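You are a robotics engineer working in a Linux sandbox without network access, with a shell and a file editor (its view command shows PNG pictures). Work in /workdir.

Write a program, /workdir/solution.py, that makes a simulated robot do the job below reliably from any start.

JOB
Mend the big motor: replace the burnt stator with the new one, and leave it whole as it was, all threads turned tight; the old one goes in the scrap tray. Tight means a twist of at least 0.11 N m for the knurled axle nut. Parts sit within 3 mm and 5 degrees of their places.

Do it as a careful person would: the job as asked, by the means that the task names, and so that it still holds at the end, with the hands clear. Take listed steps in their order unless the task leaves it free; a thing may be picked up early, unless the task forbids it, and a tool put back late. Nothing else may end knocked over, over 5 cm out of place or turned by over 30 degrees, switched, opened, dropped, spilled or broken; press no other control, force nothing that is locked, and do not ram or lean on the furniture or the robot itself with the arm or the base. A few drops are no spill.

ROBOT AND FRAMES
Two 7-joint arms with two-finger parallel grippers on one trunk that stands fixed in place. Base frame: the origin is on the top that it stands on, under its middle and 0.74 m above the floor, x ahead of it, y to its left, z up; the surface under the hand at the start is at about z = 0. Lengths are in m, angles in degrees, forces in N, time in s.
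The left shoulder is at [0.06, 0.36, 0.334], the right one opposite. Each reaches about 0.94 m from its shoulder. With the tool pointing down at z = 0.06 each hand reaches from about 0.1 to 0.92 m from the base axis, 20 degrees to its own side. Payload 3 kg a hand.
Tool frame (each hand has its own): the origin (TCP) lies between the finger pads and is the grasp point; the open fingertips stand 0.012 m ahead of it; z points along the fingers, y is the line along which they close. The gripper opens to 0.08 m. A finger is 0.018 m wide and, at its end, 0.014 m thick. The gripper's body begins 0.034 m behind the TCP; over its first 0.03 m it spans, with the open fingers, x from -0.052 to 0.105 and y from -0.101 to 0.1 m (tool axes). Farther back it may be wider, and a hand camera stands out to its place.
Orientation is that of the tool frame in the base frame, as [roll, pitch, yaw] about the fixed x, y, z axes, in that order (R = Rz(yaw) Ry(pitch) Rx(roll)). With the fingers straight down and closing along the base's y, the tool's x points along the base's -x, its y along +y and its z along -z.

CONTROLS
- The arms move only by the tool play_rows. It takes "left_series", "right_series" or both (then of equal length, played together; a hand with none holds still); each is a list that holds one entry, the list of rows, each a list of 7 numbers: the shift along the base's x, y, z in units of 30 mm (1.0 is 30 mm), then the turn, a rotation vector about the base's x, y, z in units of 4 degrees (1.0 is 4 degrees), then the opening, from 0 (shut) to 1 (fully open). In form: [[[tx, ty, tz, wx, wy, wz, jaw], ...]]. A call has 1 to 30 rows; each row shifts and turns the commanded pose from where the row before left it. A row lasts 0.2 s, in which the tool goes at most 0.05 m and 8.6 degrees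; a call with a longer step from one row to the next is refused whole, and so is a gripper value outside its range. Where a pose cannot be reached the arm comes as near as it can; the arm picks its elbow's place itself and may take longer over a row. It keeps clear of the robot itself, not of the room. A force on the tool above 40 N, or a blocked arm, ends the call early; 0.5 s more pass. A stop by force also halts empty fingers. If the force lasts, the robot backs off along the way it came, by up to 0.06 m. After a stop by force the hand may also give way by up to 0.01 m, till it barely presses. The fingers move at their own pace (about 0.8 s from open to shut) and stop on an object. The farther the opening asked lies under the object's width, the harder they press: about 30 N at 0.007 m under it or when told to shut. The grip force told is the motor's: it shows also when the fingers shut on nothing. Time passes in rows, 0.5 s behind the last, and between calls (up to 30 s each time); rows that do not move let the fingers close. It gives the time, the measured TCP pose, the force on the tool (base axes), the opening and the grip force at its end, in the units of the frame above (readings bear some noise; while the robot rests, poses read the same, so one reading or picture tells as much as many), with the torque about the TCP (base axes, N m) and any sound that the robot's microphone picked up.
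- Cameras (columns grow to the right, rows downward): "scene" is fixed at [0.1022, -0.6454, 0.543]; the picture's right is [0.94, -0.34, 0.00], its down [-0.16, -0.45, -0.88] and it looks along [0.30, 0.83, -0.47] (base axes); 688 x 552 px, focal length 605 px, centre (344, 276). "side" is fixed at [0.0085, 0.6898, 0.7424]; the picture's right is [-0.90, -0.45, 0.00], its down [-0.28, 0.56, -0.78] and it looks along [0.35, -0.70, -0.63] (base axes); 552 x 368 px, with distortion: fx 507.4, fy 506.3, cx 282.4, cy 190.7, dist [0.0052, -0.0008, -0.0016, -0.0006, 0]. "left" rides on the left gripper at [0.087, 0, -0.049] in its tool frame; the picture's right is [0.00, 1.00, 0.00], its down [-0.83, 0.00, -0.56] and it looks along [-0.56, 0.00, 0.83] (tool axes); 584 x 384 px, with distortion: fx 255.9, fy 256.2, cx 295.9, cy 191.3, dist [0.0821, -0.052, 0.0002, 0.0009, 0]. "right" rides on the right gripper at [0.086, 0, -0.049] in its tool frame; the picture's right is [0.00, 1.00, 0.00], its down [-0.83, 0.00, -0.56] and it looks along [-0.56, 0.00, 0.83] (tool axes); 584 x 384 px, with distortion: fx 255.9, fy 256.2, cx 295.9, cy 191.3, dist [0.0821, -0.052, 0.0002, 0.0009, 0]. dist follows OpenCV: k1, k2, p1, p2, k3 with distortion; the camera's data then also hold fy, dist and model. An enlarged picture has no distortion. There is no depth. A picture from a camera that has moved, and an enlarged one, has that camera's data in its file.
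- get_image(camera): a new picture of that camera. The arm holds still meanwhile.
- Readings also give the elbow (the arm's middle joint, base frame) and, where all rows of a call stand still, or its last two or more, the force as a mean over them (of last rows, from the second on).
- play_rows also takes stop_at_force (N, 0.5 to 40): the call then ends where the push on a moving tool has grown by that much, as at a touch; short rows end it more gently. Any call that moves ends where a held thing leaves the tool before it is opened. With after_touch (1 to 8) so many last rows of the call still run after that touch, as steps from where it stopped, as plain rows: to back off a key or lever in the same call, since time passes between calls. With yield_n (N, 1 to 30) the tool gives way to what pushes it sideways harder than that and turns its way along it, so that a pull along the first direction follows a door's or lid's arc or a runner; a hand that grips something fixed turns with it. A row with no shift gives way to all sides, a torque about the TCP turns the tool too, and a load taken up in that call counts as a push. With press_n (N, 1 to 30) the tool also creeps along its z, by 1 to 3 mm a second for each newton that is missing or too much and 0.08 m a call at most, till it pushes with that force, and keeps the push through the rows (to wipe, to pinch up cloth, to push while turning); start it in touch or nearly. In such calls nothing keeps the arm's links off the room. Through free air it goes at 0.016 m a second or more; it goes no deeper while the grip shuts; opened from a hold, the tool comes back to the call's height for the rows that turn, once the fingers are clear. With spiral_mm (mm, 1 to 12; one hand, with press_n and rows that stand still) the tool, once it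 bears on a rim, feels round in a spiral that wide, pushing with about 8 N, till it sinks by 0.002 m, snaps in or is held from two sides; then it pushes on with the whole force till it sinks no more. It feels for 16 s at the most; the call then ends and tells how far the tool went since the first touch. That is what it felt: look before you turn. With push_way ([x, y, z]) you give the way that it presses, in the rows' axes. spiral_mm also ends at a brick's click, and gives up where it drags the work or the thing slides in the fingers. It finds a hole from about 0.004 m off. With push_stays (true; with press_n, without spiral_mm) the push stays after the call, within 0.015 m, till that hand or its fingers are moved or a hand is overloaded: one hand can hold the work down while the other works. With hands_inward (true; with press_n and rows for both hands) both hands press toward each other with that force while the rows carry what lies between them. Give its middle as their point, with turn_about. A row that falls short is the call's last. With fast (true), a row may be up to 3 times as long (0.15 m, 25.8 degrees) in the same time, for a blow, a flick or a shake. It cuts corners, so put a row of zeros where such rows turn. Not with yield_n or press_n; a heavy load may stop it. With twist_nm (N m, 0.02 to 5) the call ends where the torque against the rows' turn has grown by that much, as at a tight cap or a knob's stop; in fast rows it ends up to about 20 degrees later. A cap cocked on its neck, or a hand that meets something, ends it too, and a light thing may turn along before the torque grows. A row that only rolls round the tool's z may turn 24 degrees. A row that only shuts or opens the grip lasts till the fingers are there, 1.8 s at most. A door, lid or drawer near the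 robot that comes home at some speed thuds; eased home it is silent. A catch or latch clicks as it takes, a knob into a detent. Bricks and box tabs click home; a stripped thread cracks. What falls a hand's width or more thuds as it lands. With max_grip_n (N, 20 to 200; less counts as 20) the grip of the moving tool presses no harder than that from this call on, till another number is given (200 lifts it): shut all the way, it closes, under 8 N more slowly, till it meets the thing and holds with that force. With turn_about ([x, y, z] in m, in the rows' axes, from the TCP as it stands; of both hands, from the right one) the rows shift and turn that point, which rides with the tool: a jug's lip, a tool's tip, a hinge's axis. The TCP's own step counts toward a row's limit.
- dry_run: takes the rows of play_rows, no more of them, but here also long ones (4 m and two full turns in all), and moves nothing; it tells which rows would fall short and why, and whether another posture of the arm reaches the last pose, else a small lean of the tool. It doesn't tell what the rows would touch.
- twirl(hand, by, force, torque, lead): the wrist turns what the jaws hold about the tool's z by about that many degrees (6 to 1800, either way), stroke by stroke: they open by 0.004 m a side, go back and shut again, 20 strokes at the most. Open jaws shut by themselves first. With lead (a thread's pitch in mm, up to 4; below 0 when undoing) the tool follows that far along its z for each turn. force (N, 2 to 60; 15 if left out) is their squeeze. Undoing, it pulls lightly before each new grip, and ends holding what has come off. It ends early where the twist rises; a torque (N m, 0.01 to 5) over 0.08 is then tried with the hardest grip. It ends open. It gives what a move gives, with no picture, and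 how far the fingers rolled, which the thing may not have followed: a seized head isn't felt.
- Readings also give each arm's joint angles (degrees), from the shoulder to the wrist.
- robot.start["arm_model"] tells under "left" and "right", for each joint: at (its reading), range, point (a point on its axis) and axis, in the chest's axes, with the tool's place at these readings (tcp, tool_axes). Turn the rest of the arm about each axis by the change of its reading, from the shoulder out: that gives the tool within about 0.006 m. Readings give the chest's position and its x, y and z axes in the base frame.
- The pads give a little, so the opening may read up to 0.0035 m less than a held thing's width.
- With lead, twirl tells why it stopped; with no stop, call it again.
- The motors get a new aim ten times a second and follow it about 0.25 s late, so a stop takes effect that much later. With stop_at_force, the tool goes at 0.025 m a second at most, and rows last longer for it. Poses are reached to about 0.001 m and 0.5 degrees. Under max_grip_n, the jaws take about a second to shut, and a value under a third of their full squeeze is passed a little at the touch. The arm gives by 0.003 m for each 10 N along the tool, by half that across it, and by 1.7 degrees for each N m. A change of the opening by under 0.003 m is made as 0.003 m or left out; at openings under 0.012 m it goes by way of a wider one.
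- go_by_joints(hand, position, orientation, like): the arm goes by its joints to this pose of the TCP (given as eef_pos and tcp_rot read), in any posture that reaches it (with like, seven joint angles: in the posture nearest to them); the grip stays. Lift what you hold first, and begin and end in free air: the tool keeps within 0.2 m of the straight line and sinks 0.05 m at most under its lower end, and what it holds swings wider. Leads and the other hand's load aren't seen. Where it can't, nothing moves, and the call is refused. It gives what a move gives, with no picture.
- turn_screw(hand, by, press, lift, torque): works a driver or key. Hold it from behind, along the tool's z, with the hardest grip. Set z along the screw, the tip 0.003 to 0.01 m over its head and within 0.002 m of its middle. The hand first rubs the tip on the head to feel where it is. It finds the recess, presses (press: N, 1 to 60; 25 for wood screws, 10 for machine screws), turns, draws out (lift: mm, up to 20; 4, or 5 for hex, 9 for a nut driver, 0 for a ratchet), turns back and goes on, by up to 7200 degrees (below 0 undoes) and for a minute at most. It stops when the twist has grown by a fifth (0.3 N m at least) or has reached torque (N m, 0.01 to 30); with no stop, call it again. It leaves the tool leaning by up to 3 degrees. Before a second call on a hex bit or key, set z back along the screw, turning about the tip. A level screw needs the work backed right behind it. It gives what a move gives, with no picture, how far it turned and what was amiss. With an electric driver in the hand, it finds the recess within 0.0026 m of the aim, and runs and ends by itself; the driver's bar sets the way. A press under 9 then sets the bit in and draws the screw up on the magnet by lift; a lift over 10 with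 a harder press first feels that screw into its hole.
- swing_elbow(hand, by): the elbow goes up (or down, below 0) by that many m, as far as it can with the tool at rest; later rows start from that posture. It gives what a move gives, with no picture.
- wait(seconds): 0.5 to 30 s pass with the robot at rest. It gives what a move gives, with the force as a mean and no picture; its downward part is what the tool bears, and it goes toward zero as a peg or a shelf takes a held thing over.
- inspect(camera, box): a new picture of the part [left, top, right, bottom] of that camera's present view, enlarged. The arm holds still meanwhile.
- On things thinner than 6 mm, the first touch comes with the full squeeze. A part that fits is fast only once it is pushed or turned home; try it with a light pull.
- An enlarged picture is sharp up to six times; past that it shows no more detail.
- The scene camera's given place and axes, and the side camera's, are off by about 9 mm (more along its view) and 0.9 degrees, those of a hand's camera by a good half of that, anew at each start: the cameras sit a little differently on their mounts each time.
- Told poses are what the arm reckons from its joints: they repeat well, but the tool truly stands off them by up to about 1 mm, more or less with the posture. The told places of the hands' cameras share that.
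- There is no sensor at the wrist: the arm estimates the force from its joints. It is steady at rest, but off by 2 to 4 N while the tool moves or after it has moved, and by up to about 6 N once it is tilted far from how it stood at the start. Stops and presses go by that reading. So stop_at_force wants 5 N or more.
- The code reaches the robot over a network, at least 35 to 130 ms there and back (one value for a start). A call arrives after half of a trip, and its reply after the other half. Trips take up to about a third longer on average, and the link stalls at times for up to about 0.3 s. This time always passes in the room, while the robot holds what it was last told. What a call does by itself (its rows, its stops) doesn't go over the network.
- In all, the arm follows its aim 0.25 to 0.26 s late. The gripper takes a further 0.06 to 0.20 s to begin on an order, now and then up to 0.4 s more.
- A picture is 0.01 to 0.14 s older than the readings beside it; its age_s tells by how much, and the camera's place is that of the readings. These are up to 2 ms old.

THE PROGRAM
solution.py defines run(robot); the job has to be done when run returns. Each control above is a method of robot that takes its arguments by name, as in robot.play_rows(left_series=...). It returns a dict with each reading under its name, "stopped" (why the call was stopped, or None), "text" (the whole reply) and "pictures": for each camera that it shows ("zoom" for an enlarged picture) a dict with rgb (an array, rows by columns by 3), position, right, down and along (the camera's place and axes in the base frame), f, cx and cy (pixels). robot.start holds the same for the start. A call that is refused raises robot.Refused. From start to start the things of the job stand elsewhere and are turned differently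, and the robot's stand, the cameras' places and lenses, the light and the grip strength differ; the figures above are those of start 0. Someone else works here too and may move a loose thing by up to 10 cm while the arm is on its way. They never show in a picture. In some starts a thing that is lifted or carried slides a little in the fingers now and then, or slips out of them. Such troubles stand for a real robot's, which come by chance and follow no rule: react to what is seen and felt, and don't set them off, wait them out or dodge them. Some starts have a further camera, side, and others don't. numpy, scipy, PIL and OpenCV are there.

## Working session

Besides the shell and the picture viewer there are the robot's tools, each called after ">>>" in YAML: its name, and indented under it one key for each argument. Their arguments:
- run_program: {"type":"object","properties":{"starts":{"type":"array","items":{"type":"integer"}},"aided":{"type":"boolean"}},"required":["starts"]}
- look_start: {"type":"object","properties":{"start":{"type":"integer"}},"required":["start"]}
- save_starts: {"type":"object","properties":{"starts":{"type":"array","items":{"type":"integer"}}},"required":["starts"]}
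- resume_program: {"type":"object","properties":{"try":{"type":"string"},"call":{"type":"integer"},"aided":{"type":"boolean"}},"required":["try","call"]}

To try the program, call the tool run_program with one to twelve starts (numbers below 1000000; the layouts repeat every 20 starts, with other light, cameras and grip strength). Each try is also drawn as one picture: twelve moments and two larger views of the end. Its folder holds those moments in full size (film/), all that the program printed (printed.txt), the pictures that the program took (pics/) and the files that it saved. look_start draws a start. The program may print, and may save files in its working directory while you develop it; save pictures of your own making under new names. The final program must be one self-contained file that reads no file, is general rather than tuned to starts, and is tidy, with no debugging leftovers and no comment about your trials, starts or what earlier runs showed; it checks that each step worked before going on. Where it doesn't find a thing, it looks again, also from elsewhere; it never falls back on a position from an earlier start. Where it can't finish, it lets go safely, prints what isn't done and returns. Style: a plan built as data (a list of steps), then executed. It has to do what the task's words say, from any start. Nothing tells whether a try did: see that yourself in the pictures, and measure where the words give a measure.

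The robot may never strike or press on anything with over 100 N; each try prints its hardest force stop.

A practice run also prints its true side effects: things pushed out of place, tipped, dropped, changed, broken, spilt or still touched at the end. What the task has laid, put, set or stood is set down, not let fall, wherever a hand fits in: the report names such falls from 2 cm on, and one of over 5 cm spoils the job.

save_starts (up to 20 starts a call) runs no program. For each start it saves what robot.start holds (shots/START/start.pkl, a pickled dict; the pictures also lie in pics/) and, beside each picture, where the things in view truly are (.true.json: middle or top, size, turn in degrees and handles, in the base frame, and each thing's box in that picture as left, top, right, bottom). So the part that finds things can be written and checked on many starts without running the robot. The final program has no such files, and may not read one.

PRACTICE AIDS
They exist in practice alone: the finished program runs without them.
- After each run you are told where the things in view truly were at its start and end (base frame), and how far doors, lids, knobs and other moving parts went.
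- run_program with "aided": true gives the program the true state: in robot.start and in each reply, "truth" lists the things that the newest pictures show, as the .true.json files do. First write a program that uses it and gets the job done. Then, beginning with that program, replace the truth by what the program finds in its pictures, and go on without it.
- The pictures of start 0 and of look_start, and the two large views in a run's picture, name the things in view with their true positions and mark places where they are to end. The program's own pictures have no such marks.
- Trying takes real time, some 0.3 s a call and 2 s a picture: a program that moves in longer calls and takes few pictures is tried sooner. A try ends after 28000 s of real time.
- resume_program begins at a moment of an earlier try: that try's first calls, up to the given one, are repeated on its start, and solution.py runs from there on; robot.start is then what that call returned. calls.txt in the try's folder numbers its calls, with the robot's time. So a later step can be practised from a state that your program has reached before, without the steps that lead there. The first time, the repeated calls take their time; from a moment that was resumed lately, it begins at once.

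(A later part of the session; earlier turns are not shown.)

```bash
cd /workdir/dev; cat src/30_bench.py src/55_moves.py
```

```text
def box_points(xs, ys, zs, step=0.009):
    """Points on the faces of a box."""
    lines = [np.linspace(*ends, int(abs(ends[1] - ends[0]) / step) + 2) for ends in (xs, ys, zs)]
    grid = np.stack(np.meshgrid(*lines, indexing="ij"), axis=-1)
    shell = np.ones(grid.shape[:3], bool)
    shell[1:-1, 1:-1, 1:-1] = False
    return grid[shell]


def hand_points(gap, sweep=False):
    """The hand's outline in the tool frame: body, clamp, camera, wrist and fingers, and maybe all that they sweep."""
    boxes = [box_points((-0.03, 0.03), (-0.104, 0.104), (-0.075, -0.036)),
             box_points((-0.03, 0.03), (-0.104, 0.104), (-0.112, -0.075), 0.014),
             box_points((-0.052, -0.03), (-0.018, 0.018), (-0.08, -0.042)),
             box_points((0.03, 0.105), (-0.015, 0.015), (-0.06, -0.034)),
             *(ring(0.072, z, 36) for z in np.linspace(-0.175, -0.115, 6)),
             *(ring(0.072, z, 16) for z in np.linspace(-0.30, -0.20, 4))]
    for side in (-1, 1):
        inner = side * gap / 2
        for thickness, zs in ((0.015, (-0.006, 0.012)), (0.020, (-0.014, -0.010)), (0.026, (-0.036, -0.020))):
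            boxes.append(box_points((-0.009, 0.009), (0 if sweep else inner, inner + side * thickness), zs, 0.007))
    return np.vstack(boxes)


def ring(radius, z, count=24):
    angles = np.arange(count) * 360 / count
    return np.column_stack([radius * heading(angles).T, np.full(count, z)])


def part_points(part):
    """A part's outline about its middle."""
    points = [ring(part.radius, -part.height / 2), ring(part.radius, part.height / 2)]
    if part is PROPELLER:
        points.append(box_points((-0.016, 0.016), (-BLADE_REACH, BLADE_REACH), (-0.018, 0)))
    return np.vstack(points)


def block(centre, top, half=(0, 0), yaw=0, radius=0, slope=0):
    """An upright obstacle: a rounded box, whose front may slope back."""
    return [centre[0], centre[1], yaw, *half, radius, top, slope]


def clearance(points, blocks):
    """The least distance between the points and the obstacles."""
    x, y, yaw, half_x, half_y, radius, top, slope = np.array(blocks).T[:, :, None]
    cos, sin = heading(yaw)
    east, north, z = points[:, 0] - x, points[:, 1] - y, points[:, 2]
    along, across = east * cos + north * sin, north * cos - east * sin
    beside = np.hypot(np.maximum(abs(along) - half_x, 0), np.maximum(abs(across) - half_y, 0)) - radius
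    off_slope = np.where(slope > 0, (z - slope * (along + half_x)) / np.hypot(1, slope), -1)
    return np.maximum(beside, np.maximum(z - top, off_slope)).min()


ROBOT_BLOCKS = [block((0, 0), 0.05, radius=0.05), block((-0.03, 0), 0.105, (0.097, 0.019), radius=0.005),
                block((-0.06, 0), 0.6, (0.07, 0.02)),
                *(block((0.06, y), 0.45, radius=0.08) for y in (-0.36, 0.36)),
                *(block((-0.01, y), 0.03, (0.08, 0.10)) for y in (-0.36, 0.36))]


class Bench:
    """What has been seen on the table, and the room that it leaves to the hand."""

    def __init__(self):
        self.axle = None        # x, y
        self.plate_yaw = 0.0
        self.tray = None        # Place
        self.leaflet = None     # Place of the middle of its foot, yaw toward its back
        self.table = None       # TableMap
        self.places = {}        # Part -> Place; a held or lost part has none
        self.home_yaw = {}      # Part -> its turn in the whole motor

    def on_axle(self, part, underside=None, yaw=None):
        z = (part.seat if underside is None else underside) + part.height / 2
        yaw = self.home_yaw.get(part, 0.0) if yaw is None else yaw
        return Place(np.array([*self.axle, z]), yaw, mounted=True)

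    def level_at(self, point):
        """The height of what a thing would rest on at a point: the plate, the tray's floor or the table."""
        if np.all(abs((point[:2] - self.axle) @ turn("z", self.plate_yaw)[:2, :2]) < PLATE_HALF):
            return PLATE_TOP
        return TRAY_FLOOR if np.all(abs((point - self.tray.centre) @ self.tray.axes)[:2] < TRAY_HALF) else 0

    def could_hold(self, part, centre):
        """Whether a part could be at a point: near the motor, and not where something else is."""
        others = [(place.centre, 0.6 * other.radius) for other, place in self.places.items()
                  if other is not part and not place.mounted]
        screws = [(np.array([*self.axle, 0]) + turn("z", self.plate_yaw) @ (PLATE_SCREW * [x, y, 1]), 0.005)
                  for x, y in product((-1, 1), repeat=2) if part is NUT]
        taken = any(np.linalg.norm((centre - point)[:2]) < reach and centre[2] < point[2] + part.height
                    for point, reach in others + screws)
        near = np.linalg.norm(centre[:2] - self.axle) < WORK_RADIUS
        return near and not taken and clearance(centre[None], self.fixtures()) >= 0

    def fixtures(self):
        """The obstacles that are no part of the job: the robot, the leaflet and the wall."""
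        blocks = list(ROBOT_BLOCKS)
        if self.leaflet:
            middle = self.leaflet.centre[:2] + LEAFLET_HALF[0] * heading(self.leaflet.yaw)
            blocks.append(block(middle, LEAFLET_TOP, LEAFLET_HALF, self.leaflet.yaw, slope=LEAFLET_SLOPE))
        if self.table:
            blocks.append(block((self.table.far_edge + 0.1, 0), 1.0, (0.1, 1.0)))
        return blocks

    def blocks(self, without=(), motor=True):
        blocks = self.fixtures()
        if self.tray:
            for quarter in range(4):
                yaw = self.tray.yaw + 90 * quarter
                wall = self.tray.centre[:2] + (TRAY_HALF[quarter % 2] - 0.002) * heading(yaw)
                blocks.append(block(wall, TRAY_RIM, (0, TRAY_HALF[1 - quarter % 2]), yaw, 0.003))
        if self.axle is not None and motor:
            blocks += [block(self.axle, PLATE_TOP - 0.001, PLATE_HALF, self.plate_yaw),
                       block(self.axle, 0.049, radius=FLANGE_RADIUS), block(self.axle, AXLE_TOP, radius=0.008)]
        for part, place in self.places.items():
            if part in without or (place.mounted and not motor):
                continue
            top = place.centre[2] + part.half_height(place.tip)
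            reach = np.hypot(part.radius, part.height / 2 * heading(place.tip)[1])
            blocks.append(block(place.centre, top, radius=reach))
            if part is PROPELLER:
                blocks.append(block(place.centre, place.centre[2] + 0.014, (0.016, BLADE_REACH), place.yaw))
        return blocks


def room(pose, shape, blocks):
    """Clearance of a shape given in the tool frame, with the hand at pose."""
    return clearance(pose[:3] + shape @ tool_axes(*pose[3:]).T, blocks)


def strain(pose):
    """How awkward a pose is: wrist too near, too far, rolled far, or back by the trunk."""
    wrist = pose[:3] - 0.21 * tool_axes(*pose[3:])[:, 2]
    reach = np.linalg.norm((wrist - SHOULDER)[:2])
    roll = bearing_of(wrist - SHOULDER) - pose[3]
    by_trunk = max(0, 0.15 - wrist[0]) + max(0, 0.25 - np.hypot(wrist[0] - SHOULDER[0], wrist[1] + SHOULDER[1]))
    return max(0, 0.46 - reach) * 0.7 + 2 * max(0, reach - 0.68) + max(0, abs(roll + 45) - 110) / 500 + 2 * by_trunk


def yaws_at(point, step=5):
    """The yaws that the wrist's roll allows over a point."""
    middle = bearing_of(point[:2] - SHOULDER[:2]) + 45
    return np.arange(np.ceil((middle - 145) / step) * step, middle + 145, step)


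class Hand:
    """Moves the hand about the bench, and takes and lets go of parts."""

    def __init__(self, arm, bench):
        self.arm, self.bench = arm, bench
        self.held = None        # Part
        self.grip = None        # Grip
        self.shunned = []       # poses in which a grasp has failed

    def shape(self, wider=0.0):
        """The hand with what it holds, in the tool frame."""
        points = hand_points(max(self.arm.gap + wider, 0.01))
        if self.held:
            points = np.vstack([points, self.grip.offset + part_points(self.held) @ self.grip.axes.T])
        return points

    def way_over(self, *corners):
        """Up, across by the corners and down, no higher than the obstacles call for."""
        shape, blocks = self.shape(), self.bench.blocks()
        z = max(corner[2] for corner in corners)
        for start, end in zip(corners, corners[1:]):
            span = end - start
            count = int(max(np.linalg.norm(span[:2]) / 0.015, np.abs(span[3:]).max() / 8)) + 2
            for pose in np.linspace(start, end, count):
                while z < HIGH and room(at_height(pose, z), shape, blocks) < (0.012 if count > 2 else 0.002):
                    z += 0.01
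        return [at_height(corner, z) for corner in corners] + [corners[-1]]

    def way_to(self, goal, then=()):
        """The simplest way to a pose that the arm can follow, if there is one."""
        start = self.arm.pose
        detours = [[], [at_height(goal, max(goal[2], OPEN_SPACE[2]))],
                   [np.array([*goal[:3], *start[3:]])], [np.array([*start[:3], *goal[3:]])],
                   [np.array([*OPEN_SPACE, *start[3:]]), np.array([*OPEN_SPACE, *goal[3:]])]]
        inward = np.array([*(0.12 * heading(bearing_of(SHOULDER - start[:3]))), 0, 0, 0])
        for draw_back, detour in product((False, True), detours):
            way = self.way_over(start, start + inward)[:-1] if draw_back else [start]
            way += self.way_over(way[-1], *detour, goal)
            if self.arm.reaches([*way, *then]):
                return way
            if np.linalg.norm(start[:2] - SHOULDER[:2]) < 0.55 and detour is detours[-1]:
                break
        return None

    def travel(self, goal):
        way = self.way_to(goal)
        if not way:
            raise Setback("the arm has no way there")
        for pose in way:
            self.arm.move(pose)

    def best(self, options, shape, blocks, least=0.002):
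        """The cheapest of the (cost, pose, ...) options that has room for a shape and can be reached."""
        refused = list(self.shunned)
        queue = [(cost + strain(pose), number, None) for number, (cost, pose, *_) in enumerate(options)]
        heapq.heapify(queue)
        while queue and len(refused) < len(self.shunned) + 40:
            cost, number, heeded = heapq.heappop(queue)
            pose = options[number][1]
            if heeded is None:
                space = room(pose, shape, blocks)
                if space >= least:
                    heapq.heappush(queue, (cost + 15 * max(0, 0.015 - space), number, 0))
            elif heeded < len(refused):
                unlike = np.linalg.norm((refused[heeded:] - pose) / [0.06, 0.06, 0.06, 40, 30], axis=1)
                heapq.heappush(queue, (cost + 0.2 * np.maximum(0, 1 - unlike).sum(), number, len(refused)))
            elif self.way_to(at_height(pose, pose[2] + 0.045), then=[pose]):
                return options[number][1:]
            else:
                refused.append(pose)
        return None

    def aim_camera(self, point, distance):
        """Look down on a point as straight as the arm allows; tell whether it got there."""
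        point, options = np.array([*point, 0])[:3], []
        for lean, yaw, more in product((18, 34, 0), yaws_at(point, 30), (0, 0.04, 0.08)):
            cost = abs(lean - 18) / 150 + abs(yaw - 90) / 500 + 3 * more
            options.append((cost, np.array([*(point - tool_axes(yaw, lean) @ (CAMERA + (distance + more) * SIGHT)), yaw, lean])))
        choice = self.best(options, self.shape(), self.bench.blocks(), 0.012)
        if choice:
            self.travel(choice[0])
        return bool(choice)

    def grasp_options(self, part, place):
        """Ways to take a part, each with a cost for what it leaves to be put right."""
        yaws, lying = yaws_at(place.centre), 20 < place.tip < 160
        askew = dict.fromkeys(yaws, 0)
        if part is PROPELLER or lying:
            square, period = (place.yaw + 90 * (not lying), 180) if part is PROPELLER else (place.yaw, 90)
            askew = {yaw + more: 0.2 * bool(more) for yaw in snapped(yaws, square, period) for more in range(-30, 31, 15)}
        underside = max(0, place.centre[2] - part.half_height(place.tip))
        hold = part.radius + 0.003 if 45 < place.tip < 135 else part.hold
        most = min(max(0.007, part.height / 4), 2 * part.half_height(place.tip) - 0.004)
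        liked = 90 if place.mounted else self.arm.pose[3]
        for lean, shift in [(part.lean, 0)] if place.mounted else product(LEANS, np.linspace(-most, most, 5)):
            z = underside + max(hold, fingertip_depth(lean) + 0.0015)
            for yaw, cost in askew.items():
                pose = np.array([*(place.centre[:2] + shift * heading(yaw)), z, yaw, lean])
                grip = Grip.on(place, pose)
                cost += 30 * abs(shift - most * lying * place.axes[:2, 2] @ heading(yaw)) + abs(yaw - liked) / 3000
                cost += grip.tip(grip.lean) / 30 if place.tip > 20 else 0.6 * (lean != part.lean or shift != 0)
                yield cost, pose, grip

    def grasp_for(self, part, place, without=()):
        """The hand's pose and the grip for taking a part; off centre, to sweep it out of a corner, if need be."""
        options = list(self.grasp_options(part, place))
        if part.two_sided and part is not NUT and place.tip > 45:
            options += self.grasp_options(part, place.flipped)
        blocks = self.bench.blocks((part, *without), motor=not place.mounted)
        choice = self.best(options, hand_points(part.opening), blocks)
        if choice or place.mounted:
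            return choice
        aside = (FULL_GAP - part.opening) / 2
        options = [(cost, pose + [*(side * aside * heading(pose[3] + 90)), 0, 0, 0], grip)
                   for cost, pose, grip in options for side in (-1, 1)]
        return self.best(options, hand_points(FULL_GAP, sweep=True), blocks, least=0.0005)

    def lower_round(self, part, place, pose):
        """Bring the open fingers down round a part."""
        self.arm.set_gap(part.opening + 2 * abs((place.centre - pose[:3])[:2] @ heading(pose[3] + 90)))
        top = max(place.centre[2] + part.half_height(place.tip), AXLE_TOP * place.mounted)
        self.arm.move(at_height(pose, top + 0.022), step=0.02)
        self.arm.feel(pose[2], force=8)
        if self.arm.point[2] > pose[2] + 0.002:
            self.shunned.append(pose)
            raise Setback("the hand did not get down round it")

    def shut_on(self, part, place):
        self.arm.set_gap(0)
        least, most = 2 * part.radius - 0.005, 2 * part.radius + 0.002
        if place.tip:
            least, most = min(least, part.height - 0.005), part.opening - 0.008
        if not least < self.arm.gap < most:
            self.shunned.append(self.arm.pose)
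            if not place.mounted:
                del self.bench.places[part]
            raise Setback(f"the fingers shut to {self.arm.gap:.4f} m")

    def lift(self, part, place, grip):
        """Lift a gripped part off the axle, or off the table and out from under the motor."""
        self.held, self.grip, self.arm.held_gap = part, grip, self.arm.gap
        del self.bench.places[part]
        pose, outward = self.arm.pose, (self.arm.point + self.arm.axes @ grip.offset)[:2] - self.bench.axle
        under = FLANGE_RADIUS + part.opening / 2 - np.linalg.norm(outward)
        if under > 0 and not place.mounted:
            self.arm.move(pose + [0, 0, 0.003, 0, 0])
            self.arm.move(pose + [*(under * heading(bearing_of(outward))), 0.003, 0, 0], step=0.005)
        rise = AXLE_TOP + 0.012 - place.centre[2] + part.height / 2 if place.mounted else 0
        if self.arm.feel(self.arm.point[2] + max(rise, 0.015), force=30):
            self.arm.held_gap, self.bench.places[part] = None, place
            raise Setback("it does not come free")

    def run_thread(self, way, **options):
        """Twirl the nut down (way 1) or up (way -1) its thread; tell why that ended, if it found an end."""
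        pose, travel = self.arm.pose, 0
        while travel < 1.5 * (THREAD_START - NUT.seat):
            reply = self.arm.twirl(1800 * way, **options)
            print("  .twirl", reply["stopped"], reply["fingers rolled"], self.arm.point)
            if reply["stopped"]:
                return reply["stopped"]
            travel += max(360, abs(reply["fingers rolled"])) / 360 * THREAD_PITCH / 1000
            z = np.clip(pose[2] - way * travel, NUT.seat + NUT.hold, THREAD_START + NUT.hold)
            self.arm.move(np.array([*pose[:2], z, self.arm.pose[3], 0]), step=0.01)
        return ""

    def slide_down(self, home, slack):
        """Lower the hand to the height home, feeling for the hole wherever the part catches; tell whether it got there."""
        for _ in range(4):
            touched = self.arm.feel(home - 0.002)
            print("  .insert", touched, round(self.arm.point[2] - home, 4), self.arm.state["right_ft_force"])
            if not touched or self.arm.point[2] < home + slack:
                return True
            reply = self.arm.press(6 if self.held is NUT else 8, spiral_mm=4)
            print("  spiral", reply["stopped"], round(self.arm.point[2] - home, 4))
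        return False

    def standing_pose(self, spot, yaw):
        """The hand's pose in which the held part, as upright as may be, touches down at a spot."""
        grip = self.grip
        pose = grip.hand_pose(spot + [0, 0, self.held.half_height(grip.tip(grip.lean))], yaw)
        return at_height(pose, max(pose[2], spot[2] + fingertip_depth(grip.lean)))

    def set_down(self, spot, yaw):
        """Lower the held part until it stands, and let go."""
        pose, tip = self.standing_pose(spot, yaw), self.grip.tip(self.grip.lean)
        self.arm.move(at_height(pose, self.arm.pose[2]), step=0.02)
        last_touch = np.inf
        while self.arm.feel(pose[2] - 0.001, force=5) and pose[2] + 0.003 < self.arm.point[2] < last_touch - 0.002:
            last_touch = self.arm.point[2]
        yaw, tip = (yaw + self.grip.spin, 0) if tip < 45 else (bearing_of(self.arm.axes @ self.grip.axes[:, 2]), tip)
        self.let_go(self.held, Place(spot + [0, 0, self.held.half_height(tip)], yaw, tip))

    def let_go(self, part, place):
        self.held, self.bench.places[part] = None, place
        self.arm.set_gap(self.arm.gap + RELEASE)
        top = max(place.centre[2] + part.half_height(place.tip), AXLE_TOP * place.mounted)
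        self.arm.move(at_height(self.arm.pose, max(top + 0.03, self.arm.point[2] + 0.045)), step=0.02)

    def back_off(self):
        """After a setback: loosen the fingers unless they still carry a part, and rise."""
        if not self.arm.held_gap:
            self.held = None
            self.arm.set_gap(self.arm.gap + RELEASE)
        self.arm.feel(max(self.arm.point[2], AXLE_TOP + 0.05), force=15)
```

```bash
cd /workdir/dev; cat src/60_job.py
```

```text
class Job:
    """The steps of the plan."""

    def __init__(self, robot):
        self.arm = Arm(robot)
        self.bench = Bench()
        self.eyes = Eyes(self.arm, self.bench)
        self.hand = Hand(self.arm, self.bench)
        self.fitted = set()     # the parts that are back on the motor for good
        self.found = {part: [] for part in LOOKS}   # where searches have ended
        self.shifted = set()    # the parts that were moved out of another's way

    # ---- finding and taking

    def sightings(self, part, near):
        """Places where a part seems to be: near a point, round the motor, then all over."""
        round_motor = [self.bench.axle + 0.07 * heading(angle) for angle in (270, 150, 30)]
        all_over = sorted(np.array([*product((0.1, 0.28, 0.46), (-0.35, -0.15, 0.05, 0.25, 0.45))]),
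                          key=lambda point: np.linalg.norm(point - near[:2]))
        for point in [near[:2], *round_motor, *all_over]:
            if np.linalg.norm(point - self.bench.axle) < WORK_RADIUS and self.hand.aim_camera(point, FAR):
                for rough in self.eyes.find(part, point):
                    self.hand.aim_camera(rough.centre, NEAR + part.height)
                    yield from filter(None, [self.eyes.measure(part, rough)])

    def search(self, part, near):
        """Look for a part that is not where it was, with less trust in what an earlier search came up with."""
        print(f"  looking for the {part.name}")
        self.bench.places.pop(part, None)
        best, most = None, 0
        for seen in self.sightings(part, near):
            trust = seen.score - 0.08 * sum(np.linalg.norm(seen.centre - centre) < 0.008 for centre in self.found[part])
            if trust > most:
                best, most = seen, trust
            if trust > SURE:
                break
        if not best:
            raise Unfinished(f"the {part.name} is nowhere to be seen")
        self.found[part].append(best.centre)
        return best

    def look_for(self, name, marks, near):
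        """Find a large thing by its marks from afar, and look at it again from nearer by."""
        for point in [near, *TABLE_VIEWS]:
            rough = self.hand.aim_camera(point, FAR) and self.eyes.locate(marks, np.array(point), 0.14, self.hand.shape())
            if rough:
                self.hand.aim_camera(rough.centre, MIDWAY)
                return self.eyes.locate(marks, rough.centre, 0.03, self.hand.shape()) or rough
        raise Unfinished(f"the {name} is nowhere to be seen")

    def look_at(self, part):
        """See from here where a part is, and search if it is not in its place."""
        place = self.bench.places[part]
        self.bench.places[part] = self.eyes.measure(part, place) or self.search(part, place.centre)
        return self.bench.places[part]

    def hover_over(self, part):
        """Poise the hand over a part; give the pose and the grip for taking it."""
        place = self.bench.places[part]
        choice = self.hand.grasp_for(part, place)
        if not choice:
            raise OutOfReach(f"the hand cannot get at the {part.name}")
        self.hand.travel(at_height(choice[0], max(choice[0][2] + 0.045, AXLE_TOP + 0.03 if place.mounted else 0.07)))
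        return choice

    def reach_round(self, part):
        """Look until the part is seen under the poised hand, and bring the fingers down round it."""
        for _ in range(TRIES):
            expected = self.bench.places[part]
            pose, grip = self.hover_over(part)
            poised, seen = self.arm.pose, self.look_at(part)
            shift, swing = seen.centre - expected.centre, wrap(seen.yaw - expected.yaw, 180)
            turned = (part is PROPELLER or 20 < seen.tip < 160) and abs(swing) > 5
            if np.linalg.norm(shift) < 0.004 and abs(seen.tip - expected.tip) < 10 and not turned:
                if np.any(self.arm.pose != poised):
                    self.hand.travel(poised)
                pose = pose + [*shift, 0, 0]
                self.hand.lower_round(part, seen, pose)
                return seen, grip if seen.tip else Grip.on(seen, pose)
        raise Unfinished(f"the {part.name} does not stay where it is seen")

    def fetch(self, part):
        """Take a part from wherever it is and lift it free."""
        place, grip = self.reach_round(part)
        if part is NUT and place.mounted:
            outcome = self.hand.run_thread(-1)
            if "come off" not in outcome:
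                raise Setback(f"it is still on its thread ({outcome or 'no end was felt'})")
        self.hand.shut_on(part, place)
        self.hand.lift(part, place, grip)

    def check_grip(self):
        """See how the held part sits in the fingers now; tell whether it could go on the axle so."""
        part, grip = self.hand.held, self.hand.grip
        if grip.tip(part.lean) > 8:
            return False
        seen = self.eyes.in_hand(part, grip)
        if seen is None:
            self.arm.stand(3)
            return False
        self.hand.grip = seen
        aside, _, z = tool_axes(0, seen.lean) @ seen.offset
        deeper = z + part.hold - part.height / 2
        return seen.tip(part.lean) < 4 and abs(aside) < 0.0035 and -0.005 < deeper < 0.002

    # ---- putting down

    def parking_options(self):
        """Free spots near the motor, away from the tray, the new stator and what has fallen."""
        part, bench, grip = self.hand.held, self.bench, self.hand.grip
        keep_free = [bench.tray.centre[:2], *(place.centre[:2] for other, place in bench.places.items() if not place.mounted
                                              and (other is NEW_STATOR or not self.is_parked(other, place)))]
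        berth = 0.13 if part.height > 0.02 else 0.075
        blocks, outline, here = bench.blocks(), part_points(part)[::3] * [1, 1, 0], self.arm.pose
        for distance in np.arange(0.10, 0.42 if part is PROPELLER else 0.30, 0.015):
            for angle in np.arange(0, 360, 0.9 / distance):
                spot = np.array([*(bench.axle + distance * heading(angle)), 0])
                space = clearance(spot[None], blocks)
                if space < part.radius + 0.028 or not bench.table.is_bare(spot[None], 0.03):
                    continue
                cramped = 4 * max(0, 0.12 - space) * (grip.tip(grip.lean) > 45)
                for yaw in yaws_at(spot, 20):
                    points = spot + outline @ turn("z", yaw + grip.spin).T
                    if part is PROPELLER and (clearance(points, blocks) < 0.02 or not bench.table.is_bare(points, 0.02)):
                        continue
                    nearest = [np.linalg.norm(points[:, :2] - other, axis=1).min() for other in keep_free]
                    way = (distance + np.linalg.norm(spot[:2] - here[:2])) / 2 + abs(yaw - here[3]) / 1500
                    yield way + cramped + 2 * sum(max(0, berth - gap) for gap in nearest), self.hand.standing_pose(spot, yaw), spot

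    def stand_at(self, spot, yaw):
        self.hand.travel(self.hand.standing_pose(spot + [0, 0, 0.03], yaw))
        self.check_grip()
        self.hand.set_down(spot, yaw)

    def park(self):
        """Stand the held part on a free spot of the table."""
        part = self.hand.held
        choice = self.hand.best(list(self.parking_options()), self.hand.shape(RELEASE), self.bench.blocks(), 0.008)
        if not choice:
            raise Unfinished(f"there is no free spot for the {part.name}")
        pose, spot = choice
        self.stand_at(spot, pose[3])

    def lay_in_tray(self):
        """Stand the held part on the floor of the tray."""
        for _ in range(TRIES):
            tray, options = self.bench.tray, []
            for yaw, shift in product(snapped(yaws_at(tray.centre), tray.yaw, 10), (0, 0.008)):
                spot = np.array([*(tray.centre[:2] - shift * heading(yaw)), TRAY_FLOOR])
                options.append((shift + abs(yaw - self.arm.pose[3]) / 3000, self.hand.standing_pose(spot, yaw), spot))
            choice = self.hand.best(options, self.hand.shape(RELEASE), self.bench.blocks(), -0.001)
            if not choice or self.hand.grip.tip(self.hand.grip.lean) > 20:
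                return self.park()
            pose, spot = choice
            self.hand.travel(at_height(pose, pose[2] + 0.05))
            if self.eyes.sees_tray(self.hand.shape()):
                return self.stand_at(spot, pose[3])
            self.find_tray()
        raise Unfinished("the tray does not stay where it is seen")

    def mount(self):
        """Slide the held part down the axle to its seat; stand it down first if it is held badly."""
        part, bench, hand = self.hand.held, self.bench, self.hand
        if not self.check_grip():
            return self.park()
        seat = bench.on_axle(part, THREAD_START if part is NUT else None)
        over = bench.on_axle(part, AXLE_TOP + 0.006).centre
        yaws = snapped(yaws_at(over), seat.yaw - hand.grip.spin, part.period)
        options = [(abs(yaw - 90) / 3000, hand.grip.hand_pose(seat.centre, yaw)) for yaw in yaws]
        choice = hand.best(options, self.hand.shape(RELEASE), bench.blocks(motor=False))
        if not choice:
            raise Unfinished(f"the hand cannot get at the motor with the {part.name}")
        yaw = choice[0][3]
        hand.travel(hand.grip.hand_pose(over + [0, 0, 0.008], yaw))
        if not self.check_grip():
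            return self.park()
        yaw = snapped(yaw, seat.yaw - hand.grip.spin, part.period)[0]
        self.arm.move(hand.grip.hand_pose(over, yaw), step=0.02)
        if not hand.slide_down(hand.grip.hand_pose(seat.centre, yaw)[2], 0.004):
            hand.back_off()
            return self.park()
        seated = bench.on_axle(part)
        if part is NUT:
            hand.held, bench.places[part] = None, seat
            if not hand.run_thread(1, torque=0.15):
                print("  the nut spins without taking the thread, as it does when upside down")
                seated = seated.flipped
        hand.let_go(part, seated)

    def tighten(self):
        """Turn the nut on in a fresh grip until the wrist measures more than the twist asked for."""
        for torque in TIGHT * np.array([1.6, 1.4, 1.2]):
            self.reach_round(NUT)
            outcome = self.arm.twirl(720, torque=float(torque))["stopped"] or ""
            self.arm.move(at_height(self.arm.pose, AXLE_TOP + 0.045), step=0.02)
            if "torque asked for" in outcome:
                print(f"  the nut bears a twist of {torque:.2f} N m")
                return
        raise Setback("the nut is not tight")

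    def push_home(self):
        """Press on the propeller's dome until it snaps in, and try it with a light pull."""
        for force in (30, 33, 36):
            pose, _ = self.hover_over(PROPELLER)
            dome = PROPELLER.seat + PROPELLER.height + fingertip_depth(0)
            self.arm.set_gap(0)
            self.arm.feel(dome + 0.001)
            self.arm.feel(dome - 0.022, force, pace=0.0015)
            self.arm.move(at_height(pose, dome + 0.015), step=0.01)
            self.arm.set_gap(PROPELLER.opening)
            self.hand.shut_on(PROPELLER, self.reach_round(PROPELLER)[0])
            gripped, start = self.arm.point[2], self.arm.pose
            self.arm.play(np.linspace(start, start + [0, 0, 0.003, 0, 0], 5)[1:])
            rise = self.arm.stand(2)["right_eef_pos"][2] - gripped
            print("  .pull", force, rise, self.arm.state["right_ft_force"])
            self.arm.move(start, step=0.002)
            self.hand.let_go(PROPELLER, self.bench.on_axle(PROPELLER))
            if rise < 0.0015:
                return
        raise Unfinished("the propeller does not snap in")

    def bring(self, part, deliver, arrived):
        """Fetch a part and deliver it, again after each setback, until it is seen to be there.

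        Gives False if other parts had to be moved first.
        """
        for _ in range(2 * TRIES):
            try:
                if not self.hand.held:
                    if part not in self.bench.places:
                        self.bench.places[part] = self.search(part, self.arm.point)
                    if arrived(part, self.bench.places[part]):
                        return True
                    self.fetch(part)
                deliver()
                self.look_at(part)
            except Setback as setback:
                print(f"  {part.name}: {setback}")
                self.hand.back_off()
            except OutOfReach:
                self.make_room(part)
                return False
        raise Unfinished(f"the {part.name} could not be brought to its place")

    def move_aside(self, part):
        was = self.bench.places[part].centre
        self.shifted.add(part)
        self.bring(part, self.park, lambda _, now: np.linalg.norm(now.centre - was) > 0.02)

    def make_room(self, part):
        """Move what keeps the hand from a part: a loose neighbour, or else the top one on the axle."""
        places, place = self.bench.places, self.bench.places[part]
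        mounted = [other for other in places if places[other].mounted]
        for other in [other for other in places if other not in {part, *mounted, *self.shifted}]:
            if self.hand.grasp_for(part, place, without=[other]):
                return self.move_aside(other)
        if not mounted or place.mounted or np.linalg.norm(place.centre[:2] - self.bench.axle) > 0.09:
            raise Unfinished(f"the hand cannot get at the {part.name}")
        self.take_off(max(mounted, key=lambda other: other.seat + other.height))
        self.move_aside(part)

    # ---- checks

    def is_parked(self, part, place):
        on_table = place.centre[2] - part.height / 2 < PLATE_TOP / 2
        return on_table and not place.tip

    def is_in_tray(self, part, place):
        return self.bench.level_at(place.centre) == TRAY_FLOOR and place.centre[2] < TRAY_RIM

    def is_seated(self, part, place):
        return place.mounted and not place.tip and abs(place.centre[2] - part.height / 2 - part.seat) < 0.002

    # ---- the plan's steps

    def clear_left_arm(self):
        """Swing the left arm round until it points away from the work."""
        for angle, reach in ((45, 0.5), (90, 0.6), (135, 0.6)):
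            point = [*(LEFT_SHOULDER + reach * heading(angle)), 0.45]
            reply = self.arm.call("go_by_joints", hand="left", position=[float(v) for v in point],
                                  orientation=[180, 0, 180 + angle], like=[-angle, 10, 0, 100, 0, 70, 0])
            if np.linalg.norm(np.subtract(point, reply["left_eef_pos"])) > 0.05:
                raise Unfinished("the left arm did not get out of the way")

    def survey(self):
        for point in TABLE_VIEWS:
            self.hand.aim_camera(point, FAR)
            self.eyes.overviews.append(self.eyes.wide(self.hand.shape()))
        motor = self.eyes.survey()
        self.eyes.set_motor(motor[:2], 0, 0)

    def calibrate(self):
        motor, views = self.look_for("motor", MOTOR_MARKS, self.bench.axle), []
        self.eyes.set_motor(motor.centre[:2], motor.yaw, motor.yaw)
        for z, yaw, lean in MOTOR_VIEWS:
            options = [(abs(swing) / 100 + 5 * rise, np.array([*self.bench.axle, z + rise, yaw + swing, lean]))
                       for swing in range(-45, 46, 15) for rise in (0, 0.02, 0.05)]
            choice = self.hand.best(options, self.hand.shape(), self.bench.blocks(), 0.008)
            if choice:
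                self.hand.travel(choice[0])
                views.append(self.eyes.close(np.array([*self.bench.axle, 0.06]), 0.19))
        if len(views) < 3 or not self.eyes.calibrate(views):
            raise Setback("the motor could not be measured")

    def find_tray(self):
        self.bench.tray = self.look_for("tray", TRAY_MARKS, self.bench.tray.centre)

    def find_spare(self, part):
        table, marks = self.bench.table, [(LOOKS[part].face[0], ring(0.018, part.height, 12)), ("table", ring(0.035, 0, 12))]
        _, likeliest = table.best_place(marks, [0], table.distance_from(self.bench.axle) < WORK_RADIUS)
        self.bench.places[part] = self.search(part, likeliest.centre)

    def take_off(self, part):
        self.fitted.discard(part)
        while not self.bring(part, self.park, self.is_parked):
            print(f"  room was made for the {part.name}")

    def scrap(self, part):
        if not self.bring(part, self.lay_in_tray, self.is_in_tray):
            raise Setback("room had to be made for it first")

    def check_scrap(self, part):
        for _ in range(TRIES):
            self.find_tray()
            if self.is_in_tray(part, self.look_at(part)):
                return
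            self.scrap(part)
        raise Unfinished(f"the {part.name} does not stay in the tray")

    def put_on(self, part):
        """Seat a part, and first any that belong under it and had to come off again."""
        for _ in range(TRIES):
            missing = [other for other in NEW_MOTOR[:NEW_MOTOR.index(part) + 1] if other not in self.fitted]
            if not missing:
                return
            if self.bring(missing[0], self.mount, self.is_seated):
                secure = {NUT: self.tighten, PROPELLER: self.push_home}.get(missing[0])
                if secure:
                    secure()
                self.fitted.add(missing[0])
        raise Unfinished(f"the {part.name} could not be seated")

    def withdraw(self):
        self.arm.move(at_height(self.arm.pose, max(self.arm.pose[2], OPEN_SPACE[2])))

    # ---- carrying out the plan

    def attempt(self, step, *arguments):
        """Carry out a step, again if it meets a setback."""
        for _ in range(3):
            try:
                return getattr(self, step)(*arguments)
            except Setback as setback:
                print(f"  {setback}")
                self.hand.back_off()
        raise Unfinished("it failed three times")

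    def give_up(self, troubles):
        """Stand down what the hand holds, and take the hand clear."""
        for step in ["park"] * bool(self.hand.held) + ["withdraw"]:
            try:
                self.attempt(step)
            except troubles as trouble:
                print(f"could not {step}: {trouble}")


def run(robot):
    job, troubles = Job(robot), (Setback, Unfinished, robot.Refused)
    for number, (title, *step) in enumerate(PLAN):
        print(f"step {number + 1}: {title}")
        try:
            job.attempt(*step)
        except troubles as trouble:
            print(f"stopped: {trouble}")
            job.give_up(troubles)
            print("not done: " + "; ".join(title for title, *_ in PLAN[number:]))
            return
    print("done: the motor is whole again with the new stator, and the burnt one is in the tray")
```

```bash
cd /workdir/dev; cat src/40_vision.py
```

```text
class View:
    """A picture with its camera, whose place and axes are corrected by the calibration."""

    def __init__(self, picture, correction, white=0.0):
        self.picture, self.white = picture, white
        self.frame = np.array(picture["rgb"].shape[1::-1])
        self.aim(correction)

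    def aim(self, correction):
        axes = np.array([self.picture[name] for name in ("right", "down", "along")]).T
        self.position = self.picture["position"] + axes @ correction[:3]
        self.axes = axes @ Rotation.from_rotvec(correction[3:]).as_matrix()

    def project(self, points):
        seen = (points - self.position) @ self.axes
        depth = np.maximum(seen[..., 2], 1e-3)
        x, y = seen[..., 0] / depth, seen[..., 1] / depth
        if "dist" in self.picture:
            k1, k2, p1, p2, k3 = self.picture["dist"]
            r2 = np.minimum(x * x + y * y, 2.0)
            gain = 1 + r2 * (k1 + r2 * (k2 + r2 * k3))
            x, y = (x * gain + 2 * p1 * x * y + p2 * (r2 + 2 * x * x),
                    y * gain + 2 * p2 * x * y + p1 * (r2 + 2 * y * y))
        f = self.picture["f"]
        return np.stack([self.picture["cx"] + f * x, self.picture["cy"] + self.picture.get("fy", f) * y], -1) - 0.5

    def shows(self, points):
        pixels = np.rint(self.project(points))
        return ((pixels >= 0) & (pixels < self.frame)).all(axis=-1)

    def scale(self, point):
        """Pixels to the metre at a point."""
        return self.picture["f"] / max(0.03, (point - self.position) @ self.axes[:, 2])

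    def normals(self, edges):
        """The picture's directions across edges, each of which is a point and a tangent."""
        along = self.project(edges[:, 0] + 0.0005 * edges[:, 1]) - self.project(edges[:, 0])
        return along[:, ::-1] * [-1, 1] / (np.linalg.norm(along, axis=1, keepdims=True) + 1e-9)

    def read(self, image, points, *layer):
        """An image's values where the points show; 0 outside the picture."""
        pixels = np.rint(self.project(points)).astype(int)
        within = np.clip(pixels, 0, self.frame - 1)
        return image[(*layer, within[..., 1], within[..., 0])] * (within == pixels).all(axis=-1)

    @cached_property
    def light(self):
        return np.log(cv2.GaussianBlur(self.picture["rgb"].astype(np.float32), (0, 0), 0.9) + 12) - self.white

    @cached_property
    def colours(self):
        """A mask for each colour that the things have."""
        red, green, blue = np.moveaxis(self.light, -1, 0)
        reddish, bluish, value = red - green, blue - green, np.exp(self.light.max(axis=-1)) - 12
        table = (reddish < -0.06) & (bluish > -0.04) & (bluish < 0.32)
        grey = ~table & (abs(reddish - 0.05) < 0.2) & (abs(bluish + 0.06) < 0.22)
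        warm, deep_blue = (reddish > 0.3) & (reddish + 1.3 * bluish > 0), (bluish > 0.4) & (reddish < -0.25)
        return dict(table=table, motor=~table & ~warm, grey=grey, dark=value < np.where(grey, 150, 55), red=warm, not_red=~warm,
                    green=(reddish < -0.1) & (bluish < -0.04), yellow=~warm & (bluish < -0.17) & (reddish > -0.1),
                    brown=(value < 150) & (reddish > 0) & (bluish < 0.02) & ~warm, glare=self.picture["rgb"].min(axis=-1) > 230,
                    blue=(bluish - reddish > 0.55) & (value > 60), near_blue=ndimage.maximum_filter(deep_blue, 45))

    def edge_maps(self, blur):
        """How clear an edge there is at each pixel, for each of 12 directions across it."""
        light = cv2.GaussianBlur(self.light, (0, 0), blur)
        dx, dy = (cv2.Sobel(light, -1, *order) * np.hypot(blur, 0.9) / 8 for order in ((1, 0), (0, 1)))
        xx, xy, yy = (dx * dx).mean(axis=-1), (dx * dy).mean(axis=-1), (dy * dy).mean(axis=-1)
        across = np.sqrt(np.abs([xx * c * c + 2 * xy * c * s + yy * s * s for c, s in heading(np.arange(12) * 15).T]))
        clear = np.maximum(across - 1.5 * np.roll(across, 6, axis=0), 0).astype(np.float32)
        return clear / (clear + 0.035)

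    def edges_near(self, edges, reach, shade=None):
        """The clearest edge within reach pixels of each expected one: its pixel, normal and weight.

        With shade, a mix of the three colours, only a fall of that shade along the normal counts.
        """
        pixels, normals = self.project(edges[:, 0]), self.normals(edges)
        steps = np.arange(-reach - 0.5, reach + 0.6, 0.25)
        lines = (pixels[:, None] + steps[:, None] * normals[:, None]).astype(np.float32)
        profile = sum(cv2.remap(self.light, lines + np.float32(aside * normals[:, None, ::-1] * [-1, 1]), None,
                                cv2.INTER_LINEAR, borderMode=cv2.BORDER_REPLICATE) for aside in (-1.5, 0, 1.5)) / 3
        change, steps = profile[:, :-4] - profile[:, 4:], steps[2:-2]
        strength = np.linalg.norm(change, axis=-1) / 3 ** 0.5 if shade is None else np.maximum(change @ shade, 0)
        best = np.argmax(strength * np.exp(-0.7 * (steps / reach) ** 2), axis=1)
        found, strength = pixels + steps[best, None] * normals, strength[np.arange(len(best)), best]
        usable = ((found > 2) & (found < self.frame - 3)).all(axis=1) & (abs(steps[best]) < reach - 0.3)
        return found, normals, usable * strength / (strength + 0.02)


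def fit_edges(views, edges_of, start, spread, reaches, shade=None):
    """Adjust values till the edges that edges_of(view, values) predicts lie on those in the pictures.

    spread says how far each value is expected to be off. Gives the values and the share of edges that fit.
    """
    values = start = np.array(start, float)
    for reach in reaches:
        found = [view.edges_near(edges_of(view, values), reach, shade) for view in views]
        weights = np.concatenate([weight for *_, weight in found])

        def misses(steps):
            return np.concatenate([((view.project(edges_of(view, start + steps * spread)[:, 0]) - pixels)
                                    * normals).sum(axis=1) for view, (pixels, normals, _) in zip(views, found)])

        def residuals(steps):
            miss = misses(steps) / (0.25 * reach)
            return np.concatenate([weights * np.sign(miss) * np.sqrt(np.log1p(miss ** 2)), steps])

        steps = least_squares(residuals, (values - start) / spread, max_nfev=12).x
        share = np.mean((abs(misses(steps)) < 0.5 * reach) & (weights > 0.4))
        values = start + steps * spread
    return values, share


def placed(edges, centre, axes):
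    return edges @ axes.T + [centre, [0, 0, 0]]


def line(start, end, count):
    points = np.linspace(start, end, count)
    return np.stack([points, 0 * points + (points[-1] - points[0]) / np.linalg.norm(points[-1] - points[0])], axis=1)


def arc(radius, z, middle=0.0, half=180.0):
    cos, sin = heading(middle + np.arange(-half + 5, half, 10))
    return np.array([[radius * cos, radius * sin, z + 0 * cos], [-sin, cos, 0 * cos]]).transpose(2, 0, 1)


def rectangle(half, z, count, margin=0.0):
    """A level rectangle's edges, short of its corners, with normals that point outward in a picture."""
    x, y = np.add(half, margin)
    sides = [line([x, 0.007 - y, z], [x, y - 0.007, z], count), line([x - 0.007, y, z], [0.007 - x, y, z], count)]
    return np.vstack([side @ turn("z", yaw) for side in sides for yaw in (0, 180)])


class TableMap:
    """Views laid flat over a square of the table."""

    def __init__(self, views, middle, half, cell):
        self.views, self.cell = views, cell
        steps = np.arange(-half, half, cell)
        self.cells = np.stack(np.meshgrid(middle[0] + steps, middle[1] + steps, [0], indexing="ij"), axis=-1)[:, :, 0]

    def layer(self, colour, z):
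        """For each cell, the share of the views that show it in a colour at a height; a little if none shows it."""
        points = self.cells + [0, 0, z]
        hits = sum(view.read(view.colours[colour], points) for view in self.views)
        return np.float32((hits + 0.003) / (sum(view.shows(points) for view in self.views) + 0.01))

    def best_place(self, marks, yaws, allowed=True):
        """Where a thing is that has these colours at these level sets of points, and how well it matches."""
        layers = [np.pad(self.layer(colour, points[0, 2]), 100) for colour, points in marks]
        size, best = len(self.cells), (-1, None)
        for yaw in yaws:
            shares = []
            for layer, (_, points) in zip(layers, marks):
                corners = 100 + np.rint((points @ turn("z", yaw).T)[:, :2] / self.cell).astype(int)
                shares.append(sum(layer[i:i + size, j:j + size] for i, j in corners) / len(points))
            score = cv2.GaussianBlur(np.mean(shares, axis=0) + np.min(shares, axis=0), (0, 0), 1) / 2 * allowed
            if score.max() > best[0]:
                best = score.max(), Place(self.cells.reshape(-1, 3)[score.argmax()], float(yaw))
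        return best

    def distance_from(self, point):
        return np.linalg.norm(self.cells[..., :2] - point, axis=-1)

    @cached_property
    def bare(self):
        """For each cell, how far round it the table was seen to be bare."""
        seen = np.any([view.read(view.colours["table"], self.cells) for view in self.views], axis=0)
        return ndimage.distance_transform_edt(ndimage.binary_closing(seen)) * self.cell

    @cached_property
    def far_edge(self):
        return self.cells[self.bare > 0.03, 0].max() + 0.03

    def is_bare(self, points, margin):
        rows, columns = np.rint((points - self.cells[0, 0])[:, :2] / self.cell).astype(int).clip(0, len(self.cells) - 1).T
        return self.bare[rows, columns].min() > margin


@dataclass(frozen=True)
class Looks:
    """How a part looks from one end; a circle on it is given by its radius and its depth under that end."""
    face: tuple         # the end's colour, and a circle along which it has it
    side: tuple         # the side's colour, and a depth at which it has it
    circles: tuple      # the circular edges of the end, the rim first
    dotted: tuple = ()  # the circle through its 12 teeth (1) or holes (-1)


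STATOR_EDGES = ((0.0205, 0), (0.00725, 0)), (0.015, 0, 1)
LOOKS = {
    PROPELLER: Looks(("grey", 0.017, 0.011), ("dark", 0.03), ((0.0193, 0.017),)),
    NUT: Looks(("grey", 0.0075, 0), ("grey", 0.006), ((0.0108, 0), (0.00435, 0))),
    SPACER: Looks(("red", 0.0062, 0), ("red", 0.007), ((0.008, 0.0003), (0.0044, 0.0008))),
    BELL: Looks(("blue", 0.023, 0.005), ("blue", 0.012), ((0.025, 0.005), (0.0153, 0), (0.0127, 0)), (0.019, 0.005, -1)),
    BEARING: Looks(("red", 0.0083, 0), ("grey", 0.004), ((0.012, 0.0003), (0.0102, 0), (0.0064, 0))),
    COLLAR: Looks(("yellow", 0.0088, 0), ("yellow", 0.004), ((0.010, 0.0003), (0.00735, 0.0008))),
    BURNT_STATOR: Looks(("brown", 0.009, 0), ("brown", 0.007), *STATOR_EDGES),
    NEW_STATOR: Looks(("green", 0.009, 0), ("green", 0.007), *STATOR_EDGES),
}
UNDERSIDES = {
    PROPELLER: replace(LOOKS[PROPELLER], face=("dark", 0.012, 0), circles=((0.0193, 0), (0.0165, 0))),
    BELL: replace(LOOKS[BELL], face=("blue", 0.012, 0.005), circles=((0.025, 0), (0.022, 0))),
}
BLADE_STATIONS = ((0.028, 0.0107), (0.045, 0.0138), (0.062, 0.0145), (0.080, 0.0131), (0.098, 0.0098), (0.118, 0.005))
BLADE_CHORD, BLADE_LEVEL = np.array([0.96, 0, -0.28]), -0.0117
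DOME = ((0.0193, 0.017), (0.0193, 0.014), (0.0122, 0.004), (0.001, 0))


def blade_edges():
    sides = [[side * width * BLADE_CHORD + [0, y, BLADE_LEVEL] for y, width in BLADE_STATIONS] for side in (-1, 1)]
    blade = np.vstack([line(start, end, 4)[:3] for side in sides for start, end in zip(side, side[1:])])
    return np.vstack([blade, blade @ turn("z", 180)])


def slot_edges(z):
    """The edges of the slots between a stator's teeth."""
    tooth = np.vstack([line([0.0125, -0.0013, z], [0.0165, -0.0013, z], 2), line([0.0125, 0.0013, z], [0.0165, 0.0013, z], 2),
                       line([0.0183, -0.0028, z], [0.0183, 0.0028, z], 2), arc(0.0104, z, 15, 5)])
    return np.vstack([tooth @ turn("z", yaw) for yaw in range(0, 360, 30)])


def knurl_edges(facing):
    """Edges along a nut's side, which is ribbed all over."""
    points = np.vstack([arc(NUT.radius, z, facing, 40)[:, 0] for z in (-0.003, 0.003)])
    return np.stack([points, 0 * points + [0, 0, 1]], axis=1)


def silhouette(points, eye, count=48):
    """Edges round the convex shape that the points span, evenly spaced as the eye sees them."""
    seen = (points - eye) @ turn("z", bearing_of(eye)) @ turn("y", bearing_of([eye[2], np.hypot(*eye[:2])]))
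    flat = seen[:, :2] / seen[:, 2:]
    start = ConvexHull(flat).vertices
    end = np.roll(start, -1)
    lengths = np.linalg.norm(flat[end] - flat[start], axis=1)
    marks = np.interp(np.arange(count) / count * lengths.sum(), [0, *np.cumsum(lengths)], np.arange(len(start) + 1))
    spans = (points[end] - points[start])[marks.astype(int)]
    return np.stack([points[start[marks.astype(int)]] + (marks % 1)[:, None] * spans,
                     spans / np.linalg.norm(spans, axis=1, keepdims=True)], axis=1)


def outline(part, eye):
    """What shows of a part from a point in its own axes: its edges, and colours with points that have them."""
    looks, top = LOOKS[part], part.height / 2
    profile = [(part.radius, part.height - 0.0003), *(DOME if part is PROPELLER else looks.circles[:1])]
    edges = silhouette(np.vstack([ring(radius, top - depth, 48) for radius, depth in profile]), eye)
    facing, end, aside = bearing_of(eye), np.sign(eye[2]), np.hypot(*eye[:2])
    side_colour, depth = looks.side
    side = side_colour, np.vstack([arc(part.radius, top - depth + more, facing, 40)[:, 0] for more in (-0.002, 0.002)])
    if abs(eye[2]) < top + 0.25 * aside:
        return edges, [side]
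    looks = looks if end > 0 or part.two_sided else UNDERSIDES[part]
    circles = [arc(radius, end * (top - depth), facing, 180 if number else 80)
               for number, (radius, depth) in enumerate(looks.circles)]
    colour, radius, depth = looks.face
    face = ring(radius, end * (top - depth), 12)
    # A shiny end may mirror a lamp or the table.
    instead = side if side_colour == colour and aside > 0.5 * abs(eye[2]) else ("glare", face)
    return np.vstack([edges, *circles]), [(colour, face), instead]


@dataclass(frozen=True, order=True)
class Sighting:
    score: float
    centre: np.ndarray = field(compare=False)
    axes: np.ndarray = field(compare=False)


class Match:
    """Matches the edges and the colour of a part to a view."""

    def __init__(self, view, part, point):
        self.view, self.part = view, part
        self.scale = view.scale(point)
        self.maps = view.edge_maps(max(0.7, 0.0003 * self.scale))

    def model(self, centre, axes, details):
        """The edges and the coloured points that are in the view; details are blades and slots."""
        eye = (self.view.position - centre) @ axes
        edges, tints = outline(self.part, eye)
        if self.part is NUT and abs(axes[2, 2]) < 0.5:
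            edges = np.vstack([edges, knurl_edges(bearing_of(eye))])
        if details and self.part in (BURNT_STATOR, NEW_STATOR) and abs(eye[2]) > 0.6 * np.hypot(*eye[:2]):
            edges = np.vstack([edges, slot_edges(np.sign(eye[2]) * self.part.height / 2)])
        if details and self.part is PROPELLER:
            body, blade = (np.float32(self.view.project(centre + spots[:, 0] @ axes.T))
                           for spots in (edges[:48], blade_edges()))
            free = [cv2.pointPolygonTest(body, pixel, False) < 0 for pixel in blade]
            edges = np.vstack([edges, blade_edges()[free]])
        tints = [(colour, points[self.view.shows(centre + points @ axes.T)]) for colour, points in tints]
        return edges[self.view.shows(centre + edges[:, 0] @ axes.T)], [tint for tint in tints if len(tint[1])]

    def scores(self, centres, axes, details=True):
        """How well the part matches, from 0 to 1, with its middle at each of the centres."""
        view, middle = self.view, centres.mean(axis=0)
        edges, tints = self.model(middle, axes, details)
        if len(edges) < 20 or not tints:
            return np.zeros(len(centres))
        scores = np.max([view.read(view.colours[colour], centres[:, None] + points @ axes.T).mean(axis=1)
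                         for colour, points in tints], axis=0)
        likely = scores > 0.3
        direction = np.rint(bearing_of(view.normals(placed(edges, middle, axes)).T) / 15).astype(int) % 12
        clear = view.read(self.maps, centres[likely, None] + edges[:, 0] @ axes.T, direction)
        # A bare outline or an odd tilt is easily mimicked, so then no stretch of edge may be missing.
        poorest = ndimage.uniform_filter1d(clear, 14, mode="wrap").min(axis=1, initial=1)
        weight = 0.3 * (len(tints) == 1 if abs(axes[2, 2]) < 0.5 else abs(axes[2, 2]) < 0.97)
        scores[likely] = ((1 - weight) * clear.mean(axis=1) + weight * poorest) * np.minimum(1, scores[likely] + 0.2)
        return scores * likely

    def spun(self, centre, axes, sweep=90):
        """The propeller's axes, turned as its blades show."""
        return max((turn("z", yaw) @ axes for yaw in np.arange(-sweep, sweep, 1.5)),
                   key=lambda turned: self.scores(centre[None], turned)[0])

    def indexed(self, centre, axes):
        """The axes, turned as the part's teeth or holes show, if it has any that face the camera."""
        sight = self.view.position - centre
        facing = sight @ axes[:, 2] / np.linalg.norm(sight)
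        if not LOOKS[self.part].dotted or (abs(facing) if self.part.two_sided else facing) < 0.5:
            return axes
        radius, depth, sign = LOOKS[self.part].dotted
        points = centre + ring(radius, np.sign(facing) * (self.part.height / 2 - depth), 180) @ axes.T
        wave = np.fft.fft(sign * self.view.read(self.view.light[..., 1], points))[12]
        return axes @ turn("z", -np.angle(wave, deg=True) / 12)

    def fitted(self, centre, axes, sweep=90):
        """The sighting that a rough match leads to."""
        if self.part is PROPELLER:
            axes = self.spun(centre, axes, sweep if axes[2, 2] > 0.8 else 15)
        for reach in (0.002, 0.0012, 0.0009, 0.0006)[int(axes[2, 2] > 0.97):]:
            axes = self.indexed(centre, axes)
            edges = self.model(centre, axes, True)[0]
            if len(edges) < 20:
                return Sighting(0.0, centre, axes)

            def turned(values):
                return axes @ Rotation.from_rotvec(values[3:], degrees=True).as_matrix()

            values, _ = fit_edges([self.view], lambda _, values: placed(edges, centre + values[:3], turned(values)),
                                  np.zeros(6), np.array([0.003] * 3 + [4] * 3), [max(2.0, reach * self.scale)])
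            centre, axes = centre + values[:3], turned(values)
        return Sighting(self.scores(centre[None], axes)[0], centre, axes)

    def peaks(self, guesses, shifts):
        """Matches among the guessed places, each with all the shifts: the best, then the best elsewhere, and so on."""
        scores = np.array([self.scores(guess.centre + shifts, guess.axes, details=False) for guess in guesses])
        while scores.max() > 0.15:
            row, column = np.unravel_index(scores.argmax(), scores.shape)
            yield replace(guesses[row], centre=guesses[row].centre + shifts[column])
            scores[:, np.linalg.norm(shifts - shifts[column], axis=1) < 1.5 * self.part.radius] = 0
```

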